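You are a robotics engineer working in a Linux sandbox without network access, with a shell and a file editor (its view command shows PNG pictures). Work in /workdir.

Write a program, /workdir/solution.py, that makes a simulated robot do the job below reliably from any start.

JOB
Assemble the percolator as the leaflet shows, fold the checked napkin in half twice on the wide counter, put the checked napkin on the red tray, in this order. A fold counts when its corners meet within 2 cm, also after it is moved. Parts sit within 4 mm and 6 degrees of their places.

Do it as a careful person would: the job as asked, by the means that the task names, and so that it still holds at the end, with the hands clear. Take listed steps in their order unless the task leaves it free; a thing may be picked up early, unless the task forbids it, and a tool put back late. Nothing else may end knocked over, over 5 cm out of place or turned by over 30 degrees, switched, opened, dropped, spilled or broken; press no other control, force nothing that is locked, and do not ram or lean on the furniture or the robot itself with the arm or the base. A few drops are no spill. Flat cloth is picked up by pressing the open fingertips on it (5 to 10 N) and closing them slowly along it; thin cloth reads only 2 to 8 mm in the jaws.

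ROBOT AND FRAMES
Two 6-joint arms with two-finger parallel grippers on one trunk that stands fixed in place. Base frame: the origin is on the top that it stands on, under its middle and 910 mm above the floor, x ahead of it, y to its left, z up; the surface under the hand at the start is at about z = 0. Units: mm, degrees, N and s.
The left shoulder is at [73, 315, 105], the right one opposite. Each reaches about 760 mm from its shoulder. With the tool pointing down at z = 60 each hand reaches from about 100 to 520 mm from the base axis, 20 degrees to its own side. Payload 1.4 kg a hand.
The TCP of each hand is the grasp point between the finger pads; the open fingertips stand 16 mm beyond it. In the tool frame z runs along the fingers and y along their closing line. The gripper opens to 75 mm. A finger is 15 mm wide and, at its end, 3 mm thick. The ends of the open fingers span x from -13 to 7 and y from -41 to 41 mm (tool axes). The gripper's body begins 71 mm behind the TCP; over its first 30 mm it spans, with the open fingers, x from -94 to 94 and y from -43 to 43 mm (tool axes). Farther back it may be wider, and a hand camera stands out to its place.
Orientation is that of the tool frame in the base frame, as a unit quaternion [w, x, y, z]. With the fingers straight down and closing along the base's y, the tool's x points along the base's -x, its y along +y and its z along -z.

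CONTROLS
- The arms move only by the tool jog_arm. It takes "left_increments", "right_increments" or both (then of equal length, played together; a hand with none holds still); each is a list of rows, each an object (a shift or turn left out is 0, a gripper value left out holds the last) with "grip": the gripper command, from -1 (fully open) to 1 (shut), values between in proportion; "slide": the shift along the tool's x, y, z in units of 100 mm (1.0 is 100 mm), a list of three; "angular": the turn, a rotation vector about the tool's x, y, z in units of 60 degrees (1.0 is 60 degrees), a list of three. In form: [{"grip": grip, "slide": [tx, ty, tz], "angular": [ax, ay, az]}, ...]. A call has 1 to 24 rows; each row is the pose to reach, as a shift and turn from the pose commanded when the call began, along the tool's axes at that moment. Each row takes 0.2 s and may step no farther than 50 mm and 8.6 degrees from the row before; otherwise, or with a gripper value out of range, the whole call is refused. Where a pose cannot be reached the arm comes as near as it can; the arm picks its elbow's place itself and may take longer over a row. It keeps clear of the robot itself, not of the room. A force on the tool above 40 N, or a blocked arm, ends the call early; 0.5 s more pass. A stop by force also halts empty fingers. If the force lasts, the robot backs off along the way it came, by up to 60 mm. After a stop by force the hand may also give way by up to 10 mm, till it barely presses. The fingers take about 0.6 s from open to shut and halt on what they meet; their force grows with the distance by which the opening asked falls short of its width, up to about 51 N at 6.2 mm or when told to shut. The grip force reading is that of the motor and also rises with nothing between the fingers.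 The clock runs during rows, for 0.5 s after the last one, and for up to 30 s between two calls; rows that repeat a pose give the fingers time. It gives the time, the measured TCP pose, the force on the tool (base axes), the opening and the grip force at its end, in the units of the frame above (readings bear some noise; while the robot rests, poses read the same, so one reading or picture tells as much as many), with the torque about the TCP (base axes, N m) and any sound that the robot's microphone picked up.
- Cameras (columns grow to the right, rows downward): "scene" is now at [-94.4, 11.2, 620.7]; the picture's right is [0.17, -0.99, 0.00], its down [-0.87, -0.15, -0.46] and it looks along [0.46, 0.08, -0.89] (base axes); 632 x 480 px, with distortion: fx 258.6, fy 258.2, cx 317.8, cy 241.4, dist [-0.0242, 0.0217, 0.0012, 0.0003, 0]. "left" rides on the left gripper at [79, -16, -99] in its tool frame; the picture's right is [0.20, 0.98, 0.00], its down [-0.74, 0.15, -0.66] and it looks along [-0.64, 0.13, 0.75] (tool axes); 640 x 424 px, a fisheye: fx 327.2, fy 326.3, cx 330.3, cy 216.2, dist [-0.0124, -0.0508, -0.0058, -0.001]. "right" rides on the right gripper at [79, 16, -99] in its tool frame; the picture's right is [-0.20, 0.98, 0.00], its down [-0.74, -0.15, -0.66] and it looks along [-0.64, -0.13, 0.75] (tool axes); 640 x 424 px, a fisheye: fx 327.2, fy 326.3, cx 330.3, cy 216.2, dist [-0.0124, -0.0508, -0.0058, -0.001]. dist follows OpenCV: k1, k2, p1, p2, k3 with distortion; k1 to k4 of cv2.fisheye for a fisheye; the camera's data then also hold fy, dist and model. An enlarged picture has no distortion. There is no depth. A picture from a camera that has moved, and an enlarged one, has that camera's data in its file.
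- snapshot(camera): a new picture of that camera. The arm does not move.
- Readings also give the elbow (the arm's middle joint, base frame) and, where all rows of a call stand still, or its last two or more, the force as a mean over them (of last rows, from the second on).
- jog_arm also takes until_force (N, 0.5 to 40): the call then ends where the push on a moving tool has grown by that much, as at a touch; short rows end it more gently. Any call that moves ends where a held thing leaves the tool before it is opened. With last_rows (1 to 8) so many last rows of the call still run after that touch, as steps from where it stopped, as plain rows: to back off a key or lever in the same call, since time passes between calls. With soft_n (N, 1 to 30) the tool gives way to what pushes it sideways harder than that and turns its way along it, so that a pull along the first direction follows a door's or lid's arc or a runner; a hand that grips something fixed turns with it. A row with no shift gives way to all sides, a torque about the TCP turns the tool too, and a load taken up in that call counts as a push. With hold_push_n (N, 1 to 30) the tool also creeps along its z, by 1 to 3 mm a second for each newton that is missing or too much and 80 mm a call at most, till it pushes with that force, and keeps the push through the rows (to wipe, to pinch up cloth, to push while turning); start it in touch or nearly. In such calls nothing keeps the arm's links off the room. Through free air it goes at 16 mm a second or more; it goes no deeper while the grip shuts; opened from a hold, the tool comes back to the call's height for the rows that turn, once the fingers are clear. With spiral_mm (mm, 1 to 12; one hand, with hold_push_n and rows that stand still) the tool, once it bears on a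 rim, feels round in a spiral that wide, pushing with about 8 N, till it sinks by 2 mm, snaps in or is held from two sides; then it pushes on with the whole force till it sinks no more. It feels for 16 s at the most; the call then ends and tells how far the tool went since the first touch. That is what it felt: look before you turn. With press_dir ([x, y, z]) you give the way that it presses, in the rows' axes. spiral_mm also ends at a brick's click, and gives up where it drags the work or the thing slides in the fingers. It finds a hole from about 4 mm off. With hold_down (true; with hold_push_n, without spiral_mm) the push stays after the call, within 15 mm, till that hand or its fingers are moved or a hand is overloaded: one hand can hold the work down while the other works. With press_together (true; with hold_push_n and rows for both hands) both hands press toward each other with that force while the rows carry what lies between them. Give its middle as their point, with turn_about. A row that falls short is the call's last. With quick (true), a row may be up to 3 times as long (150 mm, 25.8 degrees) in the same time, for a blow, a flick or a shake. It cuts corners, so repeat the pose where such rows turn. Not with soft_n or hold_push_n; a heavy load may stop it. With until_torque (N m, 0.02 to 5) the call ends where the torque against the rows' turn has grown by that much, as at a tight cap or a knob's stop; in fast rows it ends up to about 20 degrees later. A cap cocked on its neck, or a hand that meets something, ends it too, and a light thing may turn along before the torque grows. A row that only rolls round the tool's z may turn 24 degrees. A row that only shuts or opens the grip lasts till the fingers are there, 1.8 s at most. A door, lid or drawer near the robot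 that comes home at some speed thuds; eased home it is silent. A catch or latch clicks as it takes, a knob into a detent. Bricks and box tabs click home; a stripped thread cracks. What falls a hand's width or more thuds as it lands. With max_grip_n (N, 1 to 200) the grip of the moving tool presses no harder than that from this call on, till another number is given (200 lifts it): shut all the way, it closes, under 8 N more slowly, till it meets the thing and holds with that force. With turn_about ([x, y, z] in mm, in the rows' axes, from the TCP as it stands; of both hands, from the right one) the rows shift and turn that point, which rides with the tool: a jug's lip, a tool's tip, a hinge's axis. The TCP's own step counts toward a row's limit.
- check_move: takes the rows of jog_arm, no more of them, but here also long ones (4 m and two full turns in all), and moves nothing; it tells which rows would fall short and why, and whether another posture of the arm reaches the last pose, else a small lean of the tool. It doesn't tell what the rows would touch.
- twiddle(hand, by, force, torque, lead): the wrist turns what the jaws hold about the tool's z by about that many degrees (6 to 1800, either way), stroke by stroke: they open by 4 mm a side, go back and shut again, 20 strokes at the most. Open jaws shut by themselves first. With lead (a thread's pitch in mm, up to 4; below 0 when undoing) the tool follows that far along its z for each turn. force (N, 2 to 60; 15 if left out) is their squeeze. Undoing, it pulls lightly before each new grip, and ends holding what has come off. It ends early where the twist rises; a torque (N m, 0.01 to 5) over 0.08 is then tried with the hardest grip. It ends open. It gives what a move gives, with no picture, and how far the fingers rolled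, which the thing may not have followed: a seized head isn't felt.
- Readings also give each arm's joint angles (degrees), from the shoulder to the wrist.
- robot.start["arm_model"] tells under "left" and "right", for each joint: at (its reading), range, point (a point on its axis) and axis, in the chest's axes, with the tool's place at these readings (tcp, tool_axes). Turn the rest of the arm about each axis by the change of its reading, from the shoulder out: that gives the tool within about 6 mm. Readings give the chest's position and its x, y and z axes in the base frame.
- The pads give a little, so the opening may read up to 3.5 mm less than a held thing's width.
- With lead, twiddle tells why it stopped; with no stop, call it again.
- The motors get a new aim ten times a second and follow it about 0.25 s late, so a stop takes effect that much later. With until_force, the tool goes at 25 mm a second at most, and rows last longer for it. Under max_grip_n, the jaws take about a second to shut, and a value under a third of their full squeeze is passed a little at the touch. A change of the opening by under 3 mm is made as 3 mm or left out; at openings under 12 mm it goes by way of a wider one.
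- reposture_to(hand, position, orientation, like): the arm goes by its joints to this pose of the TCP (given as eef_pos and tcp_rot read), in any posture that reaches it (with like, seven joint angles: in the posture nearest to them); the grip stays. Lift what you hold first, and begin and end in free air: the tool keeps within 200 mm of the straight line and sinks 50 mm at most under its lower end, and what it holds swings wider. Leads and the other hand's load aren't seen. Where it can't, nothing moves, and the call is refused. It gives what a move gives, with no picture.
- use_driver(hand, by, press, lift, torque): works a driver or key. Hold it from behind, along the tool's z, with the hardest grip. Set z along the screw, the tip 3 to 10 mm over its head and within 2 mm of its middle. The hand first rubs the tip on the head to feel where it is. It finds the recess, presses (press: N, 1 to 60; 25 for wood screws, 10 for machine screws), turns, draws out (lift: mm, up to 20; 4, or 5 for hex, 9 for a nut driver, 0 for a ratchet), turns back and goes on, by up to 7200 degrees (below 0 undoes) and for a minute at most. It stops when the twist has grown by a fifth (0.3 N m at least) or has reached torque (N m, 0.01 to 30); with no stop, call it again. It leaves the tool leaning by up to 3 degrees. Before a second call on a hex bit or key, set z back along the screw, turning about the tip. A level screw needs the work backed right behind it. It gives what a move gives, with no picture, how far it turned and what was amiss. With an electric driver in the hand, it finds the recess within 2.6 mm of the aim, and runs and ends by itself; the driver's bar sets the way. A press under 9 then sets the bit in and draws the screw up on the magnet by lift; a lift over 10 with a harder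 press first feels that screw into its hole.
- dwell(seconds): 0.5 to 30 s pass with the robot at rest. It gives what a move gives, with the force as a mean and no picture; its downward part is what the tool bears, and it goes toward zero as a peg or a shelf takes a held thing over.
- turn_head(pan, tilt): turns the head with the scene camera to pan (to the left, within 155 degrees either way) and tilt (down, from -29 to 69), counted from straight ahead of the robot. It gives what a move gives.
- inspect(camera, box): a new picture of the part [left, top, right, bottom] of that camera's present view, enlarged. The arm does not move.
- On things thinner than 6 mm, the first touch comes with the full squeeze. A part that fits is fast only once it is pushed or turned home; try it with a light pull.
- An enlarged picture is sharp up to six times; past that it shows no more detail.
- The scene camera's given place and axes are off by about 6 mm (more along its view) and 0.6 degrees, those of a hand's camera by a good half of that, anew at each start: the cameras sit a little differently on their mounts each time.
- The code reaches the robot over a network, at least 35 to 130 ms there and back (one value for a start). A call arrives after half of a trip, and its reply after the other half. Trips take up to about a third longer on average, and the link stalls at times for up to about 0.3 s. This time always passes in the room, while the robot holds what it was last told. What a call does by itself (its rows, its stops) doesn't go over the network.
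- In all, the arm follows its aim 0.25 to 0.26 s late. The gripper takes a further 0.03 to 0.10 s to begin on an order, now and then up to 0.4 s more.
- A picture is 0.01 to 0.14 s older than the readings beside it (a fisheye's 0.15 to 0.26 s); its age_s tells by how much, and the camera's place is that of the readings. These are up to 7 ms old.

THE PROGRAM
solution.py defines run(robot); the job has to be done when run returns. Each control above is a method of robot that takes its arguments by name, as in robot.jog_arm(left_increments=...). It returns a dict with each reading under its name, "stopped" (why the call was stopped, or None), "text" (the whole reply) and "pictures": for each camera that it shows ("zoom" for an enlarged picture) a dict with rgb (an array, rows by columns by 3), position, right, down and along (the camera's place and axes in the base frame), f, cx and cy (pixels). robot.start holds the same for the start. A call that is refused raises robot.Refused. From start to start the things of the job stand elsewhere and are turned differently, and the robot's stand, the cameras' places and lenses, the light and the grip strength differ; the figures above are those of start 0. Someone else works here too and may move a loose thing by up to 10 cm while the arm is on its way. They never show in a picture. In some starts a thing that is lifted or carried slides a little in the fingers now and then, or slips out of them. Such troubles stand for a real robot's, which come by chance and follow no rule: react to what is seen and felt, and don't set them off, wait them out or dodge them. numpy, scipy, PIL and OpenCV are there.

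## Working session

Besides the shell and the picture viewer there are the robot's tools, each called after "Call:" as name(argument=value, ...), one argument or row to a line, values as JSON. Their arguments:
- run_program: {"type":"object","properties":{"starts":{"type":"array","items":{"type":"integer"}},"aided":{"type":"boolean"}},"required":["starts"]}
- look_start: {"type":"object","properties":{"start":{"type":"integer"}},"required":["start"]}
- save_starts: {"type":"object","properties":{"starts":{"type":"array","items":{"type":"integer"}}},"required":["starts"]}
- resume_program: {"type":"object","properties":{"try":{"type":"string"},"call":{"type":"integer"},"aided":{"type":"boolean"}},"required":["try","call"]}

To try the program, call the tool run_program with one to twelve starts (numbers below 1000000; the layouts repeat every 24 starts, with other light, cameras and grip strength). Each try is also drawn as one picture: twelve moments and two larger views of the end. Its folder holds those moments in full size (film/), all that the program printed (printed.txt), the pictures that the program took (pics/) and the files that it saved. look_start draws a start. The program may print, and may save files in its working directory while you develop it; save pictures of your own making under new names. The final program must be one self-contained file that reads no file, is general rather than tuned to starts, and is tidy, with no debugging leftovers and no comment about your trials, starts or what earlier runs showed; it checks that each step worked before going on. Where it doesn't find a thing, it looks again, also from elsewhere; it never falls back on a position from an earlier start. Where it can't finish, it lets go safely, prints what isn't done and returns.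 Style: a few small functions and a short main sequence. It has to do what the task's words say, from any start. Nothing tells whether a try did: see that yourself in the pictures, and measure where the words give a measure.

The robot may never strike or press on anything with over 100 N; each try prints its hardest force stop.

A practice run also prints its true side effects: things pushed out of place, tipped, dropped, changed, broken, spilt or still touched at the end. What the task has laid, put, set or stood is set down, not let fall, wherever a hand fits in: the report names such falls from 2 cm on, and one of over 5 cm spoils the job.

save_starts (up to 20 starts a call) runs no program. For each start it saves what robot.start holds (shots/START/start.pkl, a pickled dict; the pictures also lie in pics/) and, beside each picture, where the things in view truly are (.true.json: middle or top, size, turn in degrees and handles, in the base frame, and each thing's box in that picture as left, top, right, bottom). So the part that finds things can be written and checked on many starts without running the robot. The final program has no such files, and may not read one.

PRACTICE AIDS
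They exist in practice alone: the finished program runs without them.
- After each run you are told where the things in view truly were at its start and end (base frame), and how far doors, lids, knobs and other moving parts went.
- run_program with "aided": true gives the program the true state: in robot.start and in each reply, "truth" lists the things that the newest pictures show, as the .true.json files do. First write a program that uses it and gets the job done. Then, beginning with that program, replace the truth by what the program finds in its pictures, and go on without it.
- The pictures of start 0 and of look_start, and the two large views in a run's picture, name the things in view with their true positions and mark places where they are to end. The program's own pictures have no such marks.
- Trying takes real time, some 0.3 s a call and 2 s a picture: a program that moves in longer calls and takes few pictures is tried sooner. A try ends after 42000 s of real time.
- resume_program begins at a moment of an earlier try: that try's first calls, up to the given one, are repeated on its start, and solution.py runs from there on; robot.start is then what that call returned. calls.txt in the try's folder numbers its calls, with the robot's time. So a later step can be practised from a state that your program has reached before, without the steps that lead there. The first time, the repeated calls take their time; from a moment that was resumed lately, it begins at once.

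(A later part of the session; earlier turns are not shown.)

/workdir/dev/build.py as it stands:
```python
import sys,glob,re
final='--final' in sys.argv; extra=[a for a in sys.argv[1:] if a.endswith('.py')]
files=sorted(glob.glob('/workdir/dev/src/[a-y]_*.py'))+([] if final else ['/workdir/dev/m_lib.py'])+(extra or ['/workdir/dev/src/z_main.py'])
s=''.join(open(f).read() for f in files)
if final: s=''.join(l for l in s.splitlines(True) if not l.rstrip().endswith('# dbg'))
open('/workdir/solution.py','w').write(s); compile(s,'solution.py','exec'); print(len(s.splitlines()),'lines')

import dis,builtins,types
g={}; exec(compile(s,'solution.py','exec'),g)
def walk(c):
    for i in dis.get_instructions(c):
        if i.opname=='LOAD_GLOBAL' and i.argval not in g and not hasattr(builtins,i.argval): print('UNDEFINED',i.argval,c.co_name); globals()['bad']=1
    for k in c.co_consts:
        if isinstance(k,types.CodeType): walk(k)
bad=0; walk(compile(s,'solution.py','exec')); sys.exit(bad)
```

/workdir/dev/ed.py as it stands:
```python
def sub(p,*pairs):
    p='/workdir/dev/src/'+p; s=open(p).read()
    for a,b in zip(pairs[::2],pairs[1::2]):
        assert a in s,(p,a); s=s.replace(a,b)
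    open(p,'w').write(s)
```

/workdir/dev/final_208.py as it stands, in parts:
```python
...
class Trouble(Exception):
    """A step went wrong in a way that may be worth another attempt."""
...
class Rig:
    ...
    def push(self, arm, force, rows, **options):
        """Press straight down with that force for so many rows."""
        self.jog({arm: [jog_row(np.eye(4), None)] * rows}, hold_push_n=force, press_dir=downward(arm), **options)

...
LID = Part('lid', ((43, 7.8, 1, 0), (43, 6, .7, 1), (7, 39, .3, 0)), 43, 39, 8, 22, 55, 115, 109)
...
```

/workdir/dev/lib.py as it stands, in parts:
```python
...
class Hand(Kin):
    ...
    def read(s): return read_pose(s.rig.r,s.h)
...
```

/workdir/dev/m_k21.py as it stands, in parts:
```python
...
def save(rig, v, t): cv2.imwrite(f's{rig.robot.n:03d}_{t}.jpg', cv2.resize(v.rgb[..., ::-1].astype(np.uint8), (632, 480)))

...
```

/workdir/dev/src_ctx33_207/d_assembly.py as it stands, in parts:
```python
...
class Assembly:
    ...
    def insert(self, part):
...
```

View /workdir/runs/208_start351/film.png

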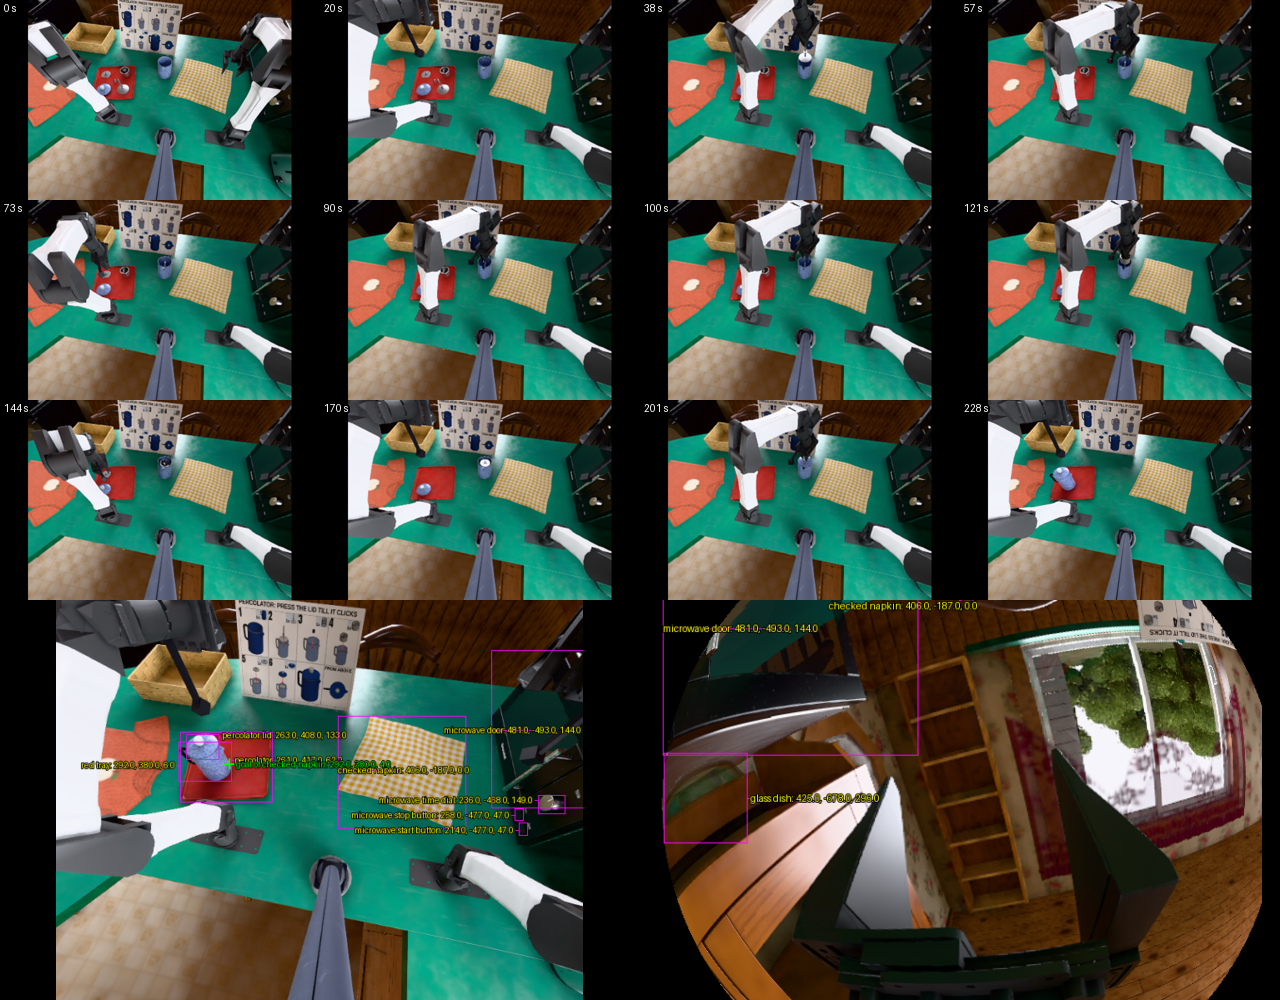

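```bash
cd /workdir && cat dev/src/d_assembly.py; cat dev/src/z_main.py; cat dev/ed.py
```

```text
# ---------------------------------------------------------------- the percolator

CARRY = 127  # height of a carried part's foot
TRIALS = [(0, 0), (-2, 0), (2, 0), (-4, 0), (4, 0), (0, 2), (0, -2), (-6, 0), (6, 0)]  # offsets for feeling the way in


class Assembly:
    """Puts the parts into the pot with the left hand, steered by its camera."""

    def __init__(self, rig):
        self.rig, self.arm, self.todo = rig, rig.left, list(PARTS)
        self.pot, self.stem_offset, self.missed = None, np.zeros(3), []
        self.hold = self.way_up = None  # the held part's pose in the tool frame, and the poses by which it was lifted

    def sight(self, view, part, p, span, sized=True):
        """The place of a standing part; if it is sized, the size at which it shows corrects the hand's height."""
        if part is SPRING and span < 5:
            place = locate(view, part, p, 12, 0.4)
        else:
            place = locate(view, part, p, span, 1.5, sized * (10 if span > 20 else 3))
        say(' sight', part.name, None if place is None else place - p, SCORE[0])  # dbg
        if place is None:
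            return None
        before = self.arm.pose
        if sized and part is not SPRING:
            self.arm.learn_height(place, p[2], 1)
        change = self.arm.pose @ inv(before)
        view.pose = change @ view.pose
        return at_height(apply(change, place), p[2])

    def grasp_poses(self, part, p, yaw, lean):
        """Hovering, just above the part, gripping it, and lifted."""
        back = towards(yaw) * (25 if part is STEM else 10)
        points = p + UP * (part.height + 30) - back, p + UP * (part.height + 5), p + UP * max(part.grip, 5)
        return [tips_at(point, yaw, lean) for point in (*points, at_height(p, CARRY + part.grip))]

    def choose_grasp(self, part, p):
        """The yaw and lean that leave the hand most room, and with which it also reaches over the pot."""
        arm, over, options = self.arm, at_height(self.pot, CARRY + part.grip + 8), []
        least = next((a for a in range(18, 45) if arm.solve(tips_at(over, arm.bearing(over), a))[1] > 4), 45)
        for lean in (least, least + 6, least + 12):
            for roll in range(-120, 121, 15):
                poses = self.grasp_poses(part, p, arm.bearing(p) + roll, lean)
                room = min(arm.clearance(T, [(self.pot, 48, 118)])[0] for T in poses)
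                options.append((min(room, 12) - 0.03 * abs(roll) - (lean - least), arm.bearing(p) + roll, lean))
            if max(options)[0] > 0:
                break
        say(part.name, 'grasp', np.array(max(options)), arm.bearing(p))  # dbg
        if max(options)[0] < -25:
            raise Trouble(f'there is no room to grip the {part.name}')
        return max(options)[1:]

    def pick(self, part):
        rig, arm = self.rig, self.arm
        rig.park()
        if self.pot is None:
            self.pot = find_pot(rig)[0]
        view = rig.scene((110, 620), (90, 640), (0, 20))
        ruled_out = [p for p in self.missed if sum(norm(p - q) < 8 for q in self.missed) > 1]
        p = survey(view, find_tray(view), self.todo, ruled_out)[part]
        say(part.name, p, truth(rig, part.name))  # dbg
        self.missed.append(p)
        yaw, lean = self.choose_grasp(part, p)
        rig.go({arm: arm.swing(shift(self.grasp_poses(part, p, yaw, lean)[0], UP * 40))}, width=part.opening)
        for stage, span in enumerate((30, 6, 4)):
            rig.go({arm: self.grasp_poses(part, p, yaw, lean)[stage]}, step=25)
            if stage == 2 and part is SPRING:
                rig.touch(arm, p[2])
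            seen = self.sight(arm.look(envelope(part, p, span + 4)), part, p, span)
            if seen is not None:
                p = seen
            elif stage < 2 or part is SPRING or len(self.missed) < 2:  # else the fingers and glare may just be hiding it
                raise Trouble(f'the {part.name} is not standing where it was seen')
        _, _, grasp, lifted = self.grasp_poses(part, p, yaw, lean)
        if norm((arm.tip - p)[:2]) > 1.5:
            rig.settle({arm: grasp}, 1.2)
        hold = inv(arm.pose) @ rigid(about_z(yaw), p)
        hold[1, 3] = 0
        rig.jaws(arm, 0, 0)
        say(' tip err', arm.tip - p - UP * part.grip, 'width', arm.width)  # dbg
        if not 3 < arm.width < 28:
            raise Trouble(f'the {part.name} was not gripped')
        self.hold, self.way_up, self.missed = hold, [arm.pose, *line(arm.pose, lifted, 40)], []
        rig.go({arm: self.way_up[1:]}, step=25)

    def put_back(self):
        """Set a part that is still held down where it was taken from."""
        if self.hold is not None and self.arm.width > 3:
            self.rig.rise(self.arm, apply(self.way_up[-1], TIP)[2])
            self.rig.go({self.arm: self.arm.swing(self.way_up[-1]) + self.way_up[::-1]}, step=15)

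    @property
    def foot(self):
        return (self.arm.pose @ self.hold)[:3, 3]

    def held_at(self, p):
        """The hand's pose that stands the held part upright at p."""
        return rigid(about_z(self.arm.bearing(self.pot)), p) @ inv(self.hold)

    def watch(self, part, span, trust):
        """Take a picture of the held part over the pot and update the places of both."""
        arm = self.arm
        view = arm.look(np.vstack([envelope(POT, self.pot, span + 3), envelope(part, self.foot, 6)]))
        if part is not SPRING:
            before, tilt = arm.pose @ self.hold, 0.03 if part in (STEM, STRAINER) else 0
            (near, score), (slid, slid_score) = refine(view, part, before, 4, tilt), best_fit(view, part, before, 12, 1.5, 10, tilt)
            say('  held', gap(before, near) * [1, 1, 1, 57, 57, 57], score, slid_score); dump(view, part, near, score)  # dbg
            if slid_score > max(score + 0.15, FOUND):
                say('  SLID', gap(before, slid) * [1, 1, 1, 57, 57, 57]); dump(view, part, slid, slid_score)  # dbg
                self.hold = inv(arm.pose) @ slid
            elif score > FOUND:
                self.hold = inv(arm.pose) @ nudge(before, gap(before, near) * trust)
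        view.hide(apply(arm.pose @ self.hold, envelope(part, np.zeros(3), 1.5, part.body)))
        pot = self.sight(view, POT, self.pot, span, part is not LID or span > 20)
        if pot is None:
            self.pot = None
            raise Trouble('the pot is not where it was seen')
        self.pot = pot

    def align(self, part, offset):
        """Bring the held part just over its way in."""
        low = part.entry + (14 if part is LID else 4)
        for look, z in enumerate((low + 7, low, low, low)):
            self.rig.go({self.arm: self.held_at(at_height(self.pot + offset, z))}, step=25)
            self.watch(part, 5, 1 / (look + 2))
            say('  err', self.foot - self.pot - offset, 'true', truth(self.rig, part.name, 'percolator'))  # dbg
            if z == low and norm((self.foot - self.pot - offset)[:2]) < 0.8:
                break

    def feel_rim(self):
        """Rest the held lid across the pot's rim, to learn its height."""
        rig, arm = self.rig, self.arm
        aside = at_height(self.pot + 15 * towards(arm.bearing(self.pot)), LID.entry + 14)
        rig.go({arm: self.held_at(aside)}, step=25)
        rig.push(arm, 3, 10)
        say('  rim', self.foot - self.pot)  # dbg
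        arm.learn_height(self.foot, LID.entry, 0.3)
        rig.go({arm: self.held_at(aside + UP * 6)}, step=10)
        self.watch(LID, 12, 0.5)

    def threaded(self):
        """Whether the stem's tip stands out of the held spring; in doubt, whether it follows the spring sideways."""
        goal = at_height(self.foot, 84)
        for sure, doubtful in ((4.5, 7), (8.5, 8.5)):
            self.rig.settle({self.arm: self.held_at(goal)}, 3, step=10)
            view = self.arm.look(envelope(STEM_TIP, at_height(self.foot, 92), 22, 20))
            tip = locate(view, STEM_TIP, self.foot * FLAT, 15, 0.5)
            say('  threaded', None if tip is None else tip - self.foot, SCORE[0])  # dbg
            if tip is None or norm(offset := tip - self.foot * FLAT) > doubtful:
                return False
            if norm(offset) <= sure:
                return True
            goal = self.foot - 7 * unit(offset)

    def insert(self, part):
        rig, arm = self.rig, self.arm
        if self.pot is None:
            rig.park()
            self.pot = find_pot(rig)[0]
        rig.go({arm: arm.swing(self.held_at(at_height(self.pot, CARRY + 8)))}, step=25)
        self.watch(part, 30, 1)
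        if part is LID:
            self.feel_rim()
        for trial in TRIALS:
            offset = self.stem_offset * (part is not LID) + about_z(arm.bearing(self.pot)) @ np.r_[trial, 0]
            self.align(part, offset)
            rig.clicked = False
            rig.push(arm, 3, 8 if part is LID else 5)
            say('  entry', trial, self.foot - self.pot)  # dbg
            if self.seat(part, offset):
                return
            rig.go({arm: line(arm.pose, self.held_at(at_height(self.foot, part.entry + 10)), 10)}, step=10)
        raise Trouble(f'the {part.name} does not go in')

    def seat(self, part, offset):
        """Take the held part from its way in down to its seat; False if it is stuck or beside its way."""
        rig, arm = self.rig, self.arm
        if part is LID:
            for force in (12, 20, 28, 30):
                if not rig.clicked and self.foot[2] < part.entry - 2.5:
                    with suppress(Trouble):
                        rig.push(arm, force, 4)
                    say('  lid', force, self.foot - self.pot, rig.clicked)  # dbg
            with suppress(Trouble):
                rig.push(arm, 3, 3)
            return rig.clicked
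        if self.foot[2] > part.entry - 4.5 or (part is SPRING and not self.threaded()):
            return False
        if part is not DISC:
            goal = self.held_at(at_height(self.pot + offset, part.seat + 1))
            rig.go({arm: line(arm.pose, goal, 10)}, step=10)
        if part is not SPRING:
            rig.push(arm, 3, 6)
        say('  seat', self.foot - self.pot)  # dbg
        return self.foot[2] < part.seat + (12 if part is SPRING else 5)

    def release(self, part):
        rig, arm = self.rig, self.arm
        rig.jaws(arm, *[min(arm.width + 11, 75)] * 2)
        self.hold = None
        rig.go({arm: line(arm.pose, shift(arm.pose, UP * ((170 if part is LID else 140) - arm.tip[2])), 20)}, step=25)
        rig.jaws(arm, 70)

    def is_seated(self, part):
        """Look whether the part sits in its place, and where the stem's tip stands."""
        view = self.arm.look(envelope(POT, self.pot, 14))
        say('  after', truth(self.rig, part.name, 'percolator'))  # dbg
        pot = self.sight(view, POT, self.pot, 8)
        self.pot = self.pot if pot is None else pot
        if part in (STEM, SPRING, STRAINER):
            tip = locate(view, STEM_TIP, self.pot, 4, 0.5)
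            say('  tip', None if tip is None else tip - self.pot, SCORE[0], truth(self.rig, 'pump stem', 'percolator'))  # dbg
            if tip is not None:
                self.stem_offset = tip - self.pot
            if part is not STRAINER:
                return tip is not None
        seen = locate(view, part, at_height(self.pot, part.seat), 4, 1, 3)
        say('  seen', None if seen is None else seen - self.pot, SCORE[0])  # dbg
        return seen is not None

    def fit(self, part):
        """Pick the part up, unless it is held already, and put it in its place."""
        rig, arm = self.rig, self.arm
        if arm.width < 3 or self.hold is None:
            self.hold = None
            rig.jaws(arm, part.opening)
            rig.rise(arm, 150)
            self.pick(part)
        else:
            rig.rise(arm, CARRY + part.grip + 8)
        self.insert(part)

    def run(self):
        attempt(warm_up, self.rig, tries=3)
        QUIET[0] = 1  # dbg
        for part in PARTS:
            attempt(self.fit, part, tries=6)
            attempt(self.release, part, tries=3)
            if not (part is LID or self.is_seated(part) or self.is_seated(part)):  # the lid has clicked
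                raise Trouble(f'the {part.name} is not in its place')
            self.todo.remove(part)
        self.rig.rise(self.arm, 200)
        QUIET[0] = 0; self.rig.park(); self.rig.scene((200, 500), (0, 250)); say('ASM', *[truth(self.rig, p.name, 'percolator') for p in PARTS], self.rig.robot.t); keep(self.rig); say('assembled #', self.rig.robot.n)  # dbg


def truth(rig, name, base=None):  # dbg
    def one(n):  # dbg
        t = [t for t in rig.robot.truth if (t['name'] == n if n == 'percolator' else t['name'].endswith(n)) and 'centre' in t]  # dbg
        if not t: return np.full(4, np.nan)  # dbg
        t = t[0]; c = at_height(t['centre'], t['foot_top_z'][0])  # dbg
        return np.r_[c + 9.5 * towards(t['yaw']) * (n == 'percolator'), t['tilt']]  # dbg
    return (one(name) - (one(base) if base else 0)) if rig.robot.truth else ''  # dbg
TRUTH = [[]]  # dbg
class Log:  # dbg
    def __init__(s, robot): s.r, s.start, s.Refused, s.truth, s.n, s.t = robot, robot.start, robot.Refused, robot.start.get('truth', []), 0, 0  # dbg
    def __getattr__(s, n):  # dbg
        def g(**kw):  # dbg
            r = getattr(s.r, n)(**kw); s.n += 1; s.t = r.get('t', s.t)  # dbg
            if r.get('pictures'): s.truth = TRUTH[0] = r.get('truth', [])  # dbg
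            return r  # dbg
        return g  # dbg
# ---------------------------------------------------------------- the job

def run(robot):
    rig = Rig(robot)
    rig = resume(robot) if robot.start['t'] > 1 else Rig(Log(robot))  # dbg
    assembly, napkin = Assembly(rig), Napkin(rig)
    folding, delivery = Folding(napkin), Delivery(napkin)
    steps = [('assemble the percolator', assembly.run),
             ('fold the napkin', lambda: attempt(folding.fold, 1, tries=4)),
             ('fold it again', lambda: attempt(folding.fold, 2, tries=4)),
             ('put it on the tray', lambda: attempt(delivery.run, tries=5))]
    steps = steps[robot.start['t'] > 1:]  # dbg
    try:
        while steps:
            steps[0][1]()
            steps.pop(0)
    except Trouble as trouble:
        QUIET[0] = 0; say('FAILED', trouble, *LOG)  # dbg
        print(f'Stopping, as {trouble}. Not done: {", ".join(name for name, _ in steps)}.')
        for way_out in (assembly.put_back, rig.withdraw, rig.park):
            with suppress(Trouble):
                way_out()
def sub(p,*pairs):
    p='/workdir/dev/src/'+p; s=open(p).read()
    for a,b in zip(pairs[::2],pairs[1::2]):
        assert a in s,(p,a); s=s.replace(a,b)
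    open(p,'w').write(s)
```

```bash
cd /workdir && grep -n "clicked" dev/src/*.py | grep -v d_assembly; sed -n '/^class Rig/,$p' dev/src/b_robot.py | grep -v "# dbg" | head -150; sed -n '/^def attempt/,/^$/p' dev/src/*.py; grep -n "^LID\|^POT\|^SPRING\|^STEM" dev/src/c_parts.py; ls runs/208_start351/pics | tail -24; ls runs/208_start351
```

```text
dev/src/b_robot.py:175:        self.robot, self.clicked, self.on_cloth = robot, False, False
dev/src/b_robot.py:190:        self.clicked |= bool(re.search('^heard.*(snap|click)', reply['text'], re.MULTILINE))
class Rig:
    """Both arms and the scene camera."""

    def __init__(self, robot):
        self.robot, self.clicked, self.on_cloth = robot, False, False
        self.arms = self.left, self.right = Arm(self, 'left'), Arm(self, 'right')
        self.lens = View(robot.start['pictures']['scene'])
        for arm in self.arms:
            arm.update(robot.start)

    def jog(self, rows, **options):
        """Play the rows, and tell whether all of them ran. Cloth that springs off the pads merely ends the call."""
        try:
            reply = self.robot.jog_arm(**{arm.side + '_increments': r for arm, r in rows.items()}, **options)
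        except self.robot.Refused as refusal:
            raise Trouble(str(refusal))
        for arm in self.arms:
            arm.update(reply)
        self.clicked |= bool(re.search('^heard.*(snap|click)', reply['text'], re.MULTILINE))
        if reply['stopped'] and not (self.on_cloth and 'left the tool' in reply['stopped']):
            raise Trouble(reply['stopped'])
        return not reply['stopped']

    def go(self, paths, step=40, turn=8, width=None, **options):
        """Lead the arms together through their true poses, by at most `step` mm and `turn` degrees a row."""
        arms = list(paths)
        origin = now = [arm.read for arm in arms]
        rows, stages = [], list(zip(*(path if isinstance(path, list) else [path] for path in paths.values())))
        for goals in stages:
            gaps = np.array([gap(T, arm.chain(arm.solve(goal)[0])[0]) for arm, T, goal in zip(arms, now, goals)])
            n = int(max(*norm(gaps[:, :3]) / step, *np.degrees(norm(gaps[:, 3:])) / turn)) + 1
            rows += [[nudge(T, d * (i + 1) / n) for T, d in zip(now, gaps)] for i in range(n)]
            now = rows[-1]
        while rows:
            batch = {arm: [jog_row(inv(origin[k]) @ row[k], width) for row in rows[:24]] for k, arm in enumerate(arms)}
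            if self.jog(batch, **options):
                origin, rows = rows[:24][-1], rows[24:]
            else:
                passed = np.argmin([norm(gap(arms[0].pose, goals[0])) for goals in stages])
                return self.go(dict(zip(arms, map(list, zip(*stages[passed:])))), step, turn, width, **options)

    def settle(self, goals, tolerance=1.5, **options):
        """Go to the goals, and make up for what the soft joints fall short by."""
        self.go(goals, **options)
        for _ in range(2):
            short = {arm: T for arm, T in goals.items()
                     if norm(gap(arm.pose, T) * [1, 1, 1, 100, 100, 100]) > tolerance}
            if short:
                self.go(short)

    def jaws(self, arm, *widths):
        self.jog({arm: [jog_row(np.eye(4), width) for width in widths]})

    def push(self, arm, force, rows, **options):
        """Press straight down with that force for so many rows."""
        self.jog({arm: [jog_row(np.eye(4), None)] * rows}, hold_push_n=force, press_dir=downward(arm), **options)

    def level(self, arms, force):
        """Rock the open, pressing hands till the fingertips of each bear about alike."""
        for arm in list(arms) * 8:
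            axis = unit(np.cross(arm.pose[:3, 1], UP))
            excess = arm.moment @ axis / max(force * arm.width / 2000, 0.2)
            if abs(excess) > 0.4:
                goal = tilted(arm.pose, np.cross(UP, axis), np.clip(excess * abs(excess), -0.6, 0.6))
                self.jog({arm: [jog_row(inv(arm.pose) @ goal, None)] * 2},
                         hold_push_n=force, press_dir=downward(arm), hold_down=True)

    def touch(self, arm, z, force=3, rows=5, **options):
        """Lower the fingertips on to a surface at the height z, and learn the hand's height from it."""
        self.push(arm, force, rows, **options)
        corners = apply(arm.pose, lattice((-8, 6), (-arm.width / 2, arm.width / 2), [16]))
        arm.learn_height(corners[corners[:, 2].argmin()], z, 0.3)

    def rise(self, arm, z):
        """Take the hand straight up to the height z, leaning it as far as that needs."""
        if arm.tip[2] < z:
            self.go({arm: [arm.raised(arm.pose, h) for h in np.linspace(arm.tip[2], z, 4)[1:]]}, step=25)

    def withdraw(self):
        """Lower any cloth that is held, let go, and take the hands up."""
        holding = [arm for arm in self.arms if self.on_cloth and 0.5 < arm.width < 12 and arm.tip[2] > 20]
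        with suppress(Trouble):
            self.go({arm: arm.raised(arm.pose, 18) for arm in holding}, step=10)
        for arm in self.arms:
            with suppress(Trouble):
                if arm.width < 30:
                    self.jaws(arm, *[arm.width + 15] * 2)
            attempt(self.rise, arm, 200, tries=3)

    def park(self):
        """Hold the hands high, out of the scene camera's way."""
        goals = {arm: tips_at(arm.base + [280, 0, 375], 0, 70) for arm in self.arms}
        self.go({arm: arm.swing(T) for arm, T in goals.items() if norm(gap(arm.pose, T)[:3]) > 30}, step=45)

    def scene(self, xs, ys, zs=(0,)):
        """An enlarged picture of the scene camera that holds this region."""
        return View(self.robot.inspect(camera='scene', box=self.lens.box(lattice(xs, ys, zs)))['pictures']['zoom'])


def downward(*arms):
    """The way down in the tools' axes."""
    return unit(-sum(arm.pose[2, :3] for arm in arms)).tolist()


def jog_row(T, width):
    row = {'slide': (T[:3, 3] / 100).tolist(), 'angular': (np.degrees(turn_of(T[:3, :3])) / 60).tolist()}
    if width is not None:
        row['grip'] = float(1 - 2 * width / 75)
    return row


def attempt(step, *arguments, tries):
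    """Do a step, beginning it anew after trouble."""
    for left in reversed(range(tries)):
        try:
            return step(*arguments)
        except Trouble as trouble:
            say('TROUBLE', step.__name__, trouble)  # dbg
            if not left:
                raise
            print(f'Trying again: {trouble}')

6:POT = Part('pot', ((42, 114.4, .7, 0), (42, 113.2, .7, 1), (39.85, 115, 1, 0), (38.8, 115, .6, 0)), 42, 115)
7:STEM_TIP = Part('tip', ((2.9, 108, 1, 0),))
8:STEM = Part('pump stem', ((36.5, 2.5, 1, 0), (37, 1.9, .7, 0)), 37, 104, 3, 82, 60, 115, 4)
9:SPRING = Part('spring', ((7.2, 15.7, 1, 0), (6.3, 15.7, 1, 0), (7.2, .3, 1, 1)), 7.5, 16, 16, 3, 45, 108, 61)
14:LID = Part('lid', ((43, 7.8, 1, 0), (43, 6, .7, 1), (7, 39, .3, 0)), 43, 39, 8, 22, 55, 115, 109)
190_zoom.json
190_zoom.png
195_zoom.json
195_zoom.png
197_zoom.json
197_zoom.png
199_zoom.json
199_zoom.png
201_zoom.json
201_zoom.png
203_zoom.json
203_zoom.png
213_zoom.json
213_zoom.png
217_zoom.json
217_zoom.png
219_zoom.json
219_zoom.png
220_zoom.json
220_zoom.png
221_zoom.json
221_zoom.png
222_zoom.json
222_zoom.png
calls.txt
film
film.png
pics
printed.txt
solution.py
```

```bash
cd /workdir && cat > solution.py <<'E'
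import numpy as np
from scipy.spatial.transform import Rotation as R
def run(robot):
    r = robot.start
    def short(r): return ' | '.join(l for l in r['text'].split('\n') if not l.startswith(('right', 'chest', 'head ', 'left_j', 'left_el', 'left_tcp', 'left_mom')))[:520]
    for f, n in ((3, 8), (12, 4), (20, 4), (28, 4), (30, 4), (3, 3)):
        if 'left_tcp_rot' not in r: r = robot.dwell(seconds=0.5); print(short(r))
        q = r['left_tcp_rot']; M = R.from_quat([*q[1:], q[0]]).as_matrix()
        r = robot.jog_arm(left_increments=[{'slide': [0, 0, 0]}] * n, hold_push_n=f, press_dir=(-M[2]).tolist())
        print(f, short(r))
E
```

```text
(no output)
```

Call:
resume_program(
  try="208_start351",
  call=174,
)

```text
start 351: the program ran to its end; ended at 204 s after 6 calls; force stops 0; side effects: perc lid is still touched; picture: runs/209_start351/film.png
truly, at the start (base frame, mm): percolator middle [431.0, 76.0, 58.0], turned 178.0 degrees; pump stem middle [247.0, 307.0, 56.0], turned -166.0 degrees; coil spring middle [296.0, 377.0, 12.0], turned -166.0 degrees; coffee strainer middle [371.0, 331.0, 22.0], turned -166.0 degrees; spreader disc middle [340.0, 459.0, 10.0], turned -166.0 degrees; percolator lid middle [222.0, 422.0, 24.0], turned -166.0 degrees; checked napkin middle [406.0, -187.0, 0.0], its own corners [[267.0, 22.0, 1.0], [203.0, -315.0, 1.0], [537.0, -386.0, 1.0], [602.0, -49.0, 1.0]], 100% lying open; wide counter top [400.0, 70.0, 0.0], turned -90.0 degrees; red tray top [292.0, 380.0, 4.0], turned -166.0 degrees; red tray middle [292.0, 380.0, 6.0], turned -166.0 degrees; microwave door middle [481.0, -493.0, 144.0], turned to 0.0 degrees (shut 0.0, open 100.0); microwave time dial middle [236.0, -468.0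, 149.0], turned to 0.0 degrees (shut 0.0, open 330.0); microwave stop button middle [258.0, -477.0, 47.0], slid to -0.0 (shut 0.0, open 2.0); microwave start button middle [214.0, -477.0, 47.0], slid to -0.0 (shut 0.0, open 2.0); orange t-shirt middle [195.0, 794.0, 2.0], its own corners (two of the hem, then the upper outer ends) [[362.0, 1025.0, 2.0], [29.0, 1025.0, 2.0], [-57.0, 679.0, 3.0], [447.0, 679.0, 3.0]], the middle of its top edge [195.0, 591.0, 2.0], 100% lying open; microwave turntable middle [472.0, -663.0, 49.0], turned to 0.0 degrees (shut 0.0, open 90.0)
truly, at the end (base frame, mm): percolator middle [431.0, 76.0, 58.0], turned 178.0 degrees; pump stem middle [422.0, 75.0, 56.0], turned 129.0 degrees; coil spring middle [423.0, 74.0, 56.0], turned 142.0 degrees; coffee strainer middle [423.0, 75.0, 82.0], turned 157.0 degrees; spreader disc middle [422.0, 75.0, 106.0], turned 128.0 degrees; percolator lid middle [421.0, 76.0, 129.0], turned 96.0 degrees; checked napkin middle [406.0, -187.0, 0.0], its own corners [[267.0, 22.0, 1.0], [203.0, -315.0, 1.0], [537.0, -386.0, 1.0], [602.0, -49.0, 1.0]], 100% lying open; wide counter top [400.0, 70.0, 0.0], turned -90.0 degrees; red tray top [292.0, 380.0, 4.0], turned -166.0 degrees; microwave time dial middle [236.0, -468.0, 149.0], turned to 0.0 degrees (shut 0.0, open 330.0); percolator leaflet middle [706.0, 241.0, 133.0], turned -91.0 degrees; microwave door middle [481.0, -493.0, 144.0], turned to 0.0 degrees (shut 0.0, open 100.0); red tray middle [292.0, 380.0, 6.0], turned -166.0 degrees; microwave stop button middle [258.0, -477.0, 47.0], slid to -0.0 (shut 0.0, open 2.0); microwave start button middle [214.0, -477.0, 47.0], slid to -0.0 (shut 0.0, open 2.0); glass dish middle [425.0, -678.0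, 296.0], turned 180.0 degrees
truly, parts that move: microwave door turns from 0 (shut) to 100 (open) degrees: 0 at the start, 0 to 0 on the way, 0 at the end; microwave time dial turns from 0 (shut) to 330 (open) degrees: 0 at the start, 0 to 0 on the way, 0 at the end; microwave stop button slides from 0 (shut) to 2 (open) mm: -0 at the start, -0 to -0 on the way, -0 at the end; microwave start button slides from 0 (shut) to 2 (open) mm: -0 at the start, -0 to -0 on the way, -0 at the end; microwave turntable turns from 0 (shut) to 90 (open) degrees: 0 at the start, 0 to 0 on the way, 0 at the end
3 t: 197.5 | left_eef_pos: [414.0, 82.8, 143.9] | left_force: [1.1, -1.6, 3.4] | left_mean force: [4.56, -2.91, 2.65] | left_width: 22.8 | left_gripper_force: 58.9 | left joints allow a turn about the tool's z of: [120.0, -120.0]
12 t: 198.9 | left_eef_pos: [413.6, 82.9, 143.1] | left_force: [0.9, 0.4, 6.2] | left_mean force: [3.09, -1.57, 6.78] | left_width: 22.8 | left_gripper_force: 59.3 | left joints allow a turn about the tool's z of: [120.0, -120.0]
20 t: 200.3 | left_eef_pos: [413.6, 83.0, 142.0] | left_force: [-0.1, 0.2, 13.0] | left_mean force: [1.52, -0.87, 13.42] | left_width: 23.1 | left_gripper_force: 59.2 | left joints allow a turn about the tool's z of: [120.0, -120.0]
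28 t: 201.7 | left_eef_pos: [413.3, 82.5, 140.6] | left_force: [-2.3, 1.5, 19.4] | left_mean force: [-0.73, 0.92, 19.0] | left_width: 23.1 | left_gripper_force: 58.6 | left joints allow a turn about the tool's z of: [120.0, -120.0]
30 t: 203.1 | left_eef_pos: [413.4, 82.7, 139.6] | left_force: [-3.8, 2.9, 24.1] | left_mean force: [-3.08, 1.7, 24.5] | left_width: 23.1 | left_gripper_force: 59.2 | left joints allow a turn about the tool's z of: [120.0, -120.0]
3 t: 204.3 | left_eef_pos: [414.2, 82.6, 138.8] | left_force: [-5.0, 1.3, 15.4] | left_mean force: [-6.07, 3.17, 16.54] | left_width: 23.1 | left_gripper_force: 59.1 | left joints allow a turn about the tool's z of: [120.0, -120.0] | heard: snap
```

```bash
cd /workdir && cp dev/final_208.py solution.py && python3 -c "
from PIL import Image
ims=[Image.open(f'runs/208_start351/pics/{n}_zoom.png').convert('RGB').resize((400,300)) for n in (190,195,197,201,203,213)]
W=Image.new('RGB',(1200,600))
for i,m in enumerate(ims): W.paste(m,(400*(i%3),300*(i//3)))
W.save('pics/l351.png')"
```

```text
(no output)
```

View /workdir/pics/l351.png

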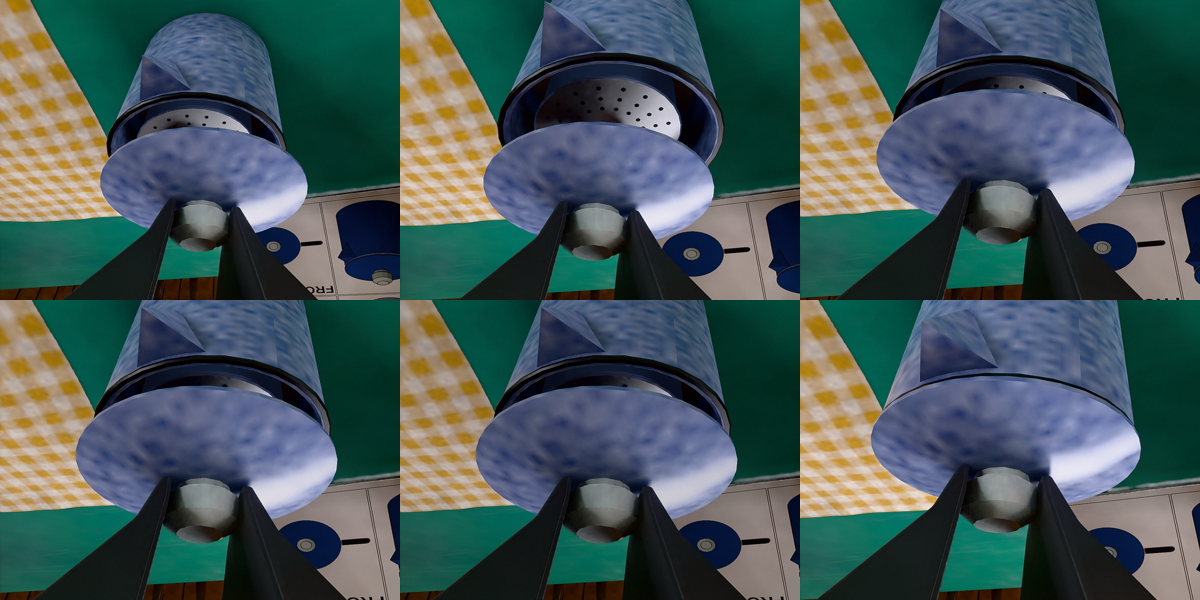

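```bash
cd /workdir && python3 - <<'E'
import sys; sys.path.insert(0,'dev')
from ed import sub
sub('d_assembly.py',
"""part.entry + 10)), 10)}, step=10)
        raise Trouble(f'the {part.name} does not go in')""",
"""part.entry + 10)), 10)}, step=10)
            if part is LID and rig.clicked:  # the lid took late and has lifted the pot: set both down
                return rig.push(arm, 3, 12)
        raise Trouble(f'the {part.name} does not go in')""",
"for force in (12, 20, 28, 30):", "for force in (12, 20, 28, 30, 26):")
E
python3 dev/build.py --final && cp solution.py dev/final_210.py && python3 -c "import ast;ast.parse(open('solution.py').read());print('ok')" && diff dev/final_208.py solution.py
```

```text
1655 lines
ok
787a788,789
>             if part is LID and rig.clicked:  # the lid took late and has lifted the pot: set both down
>                 return rig.push(arm, 3, 12)
794c796
<             for force in (12, 20, 28, 30):
---
>             for force in (12, 20, 28, 30, 26):
```

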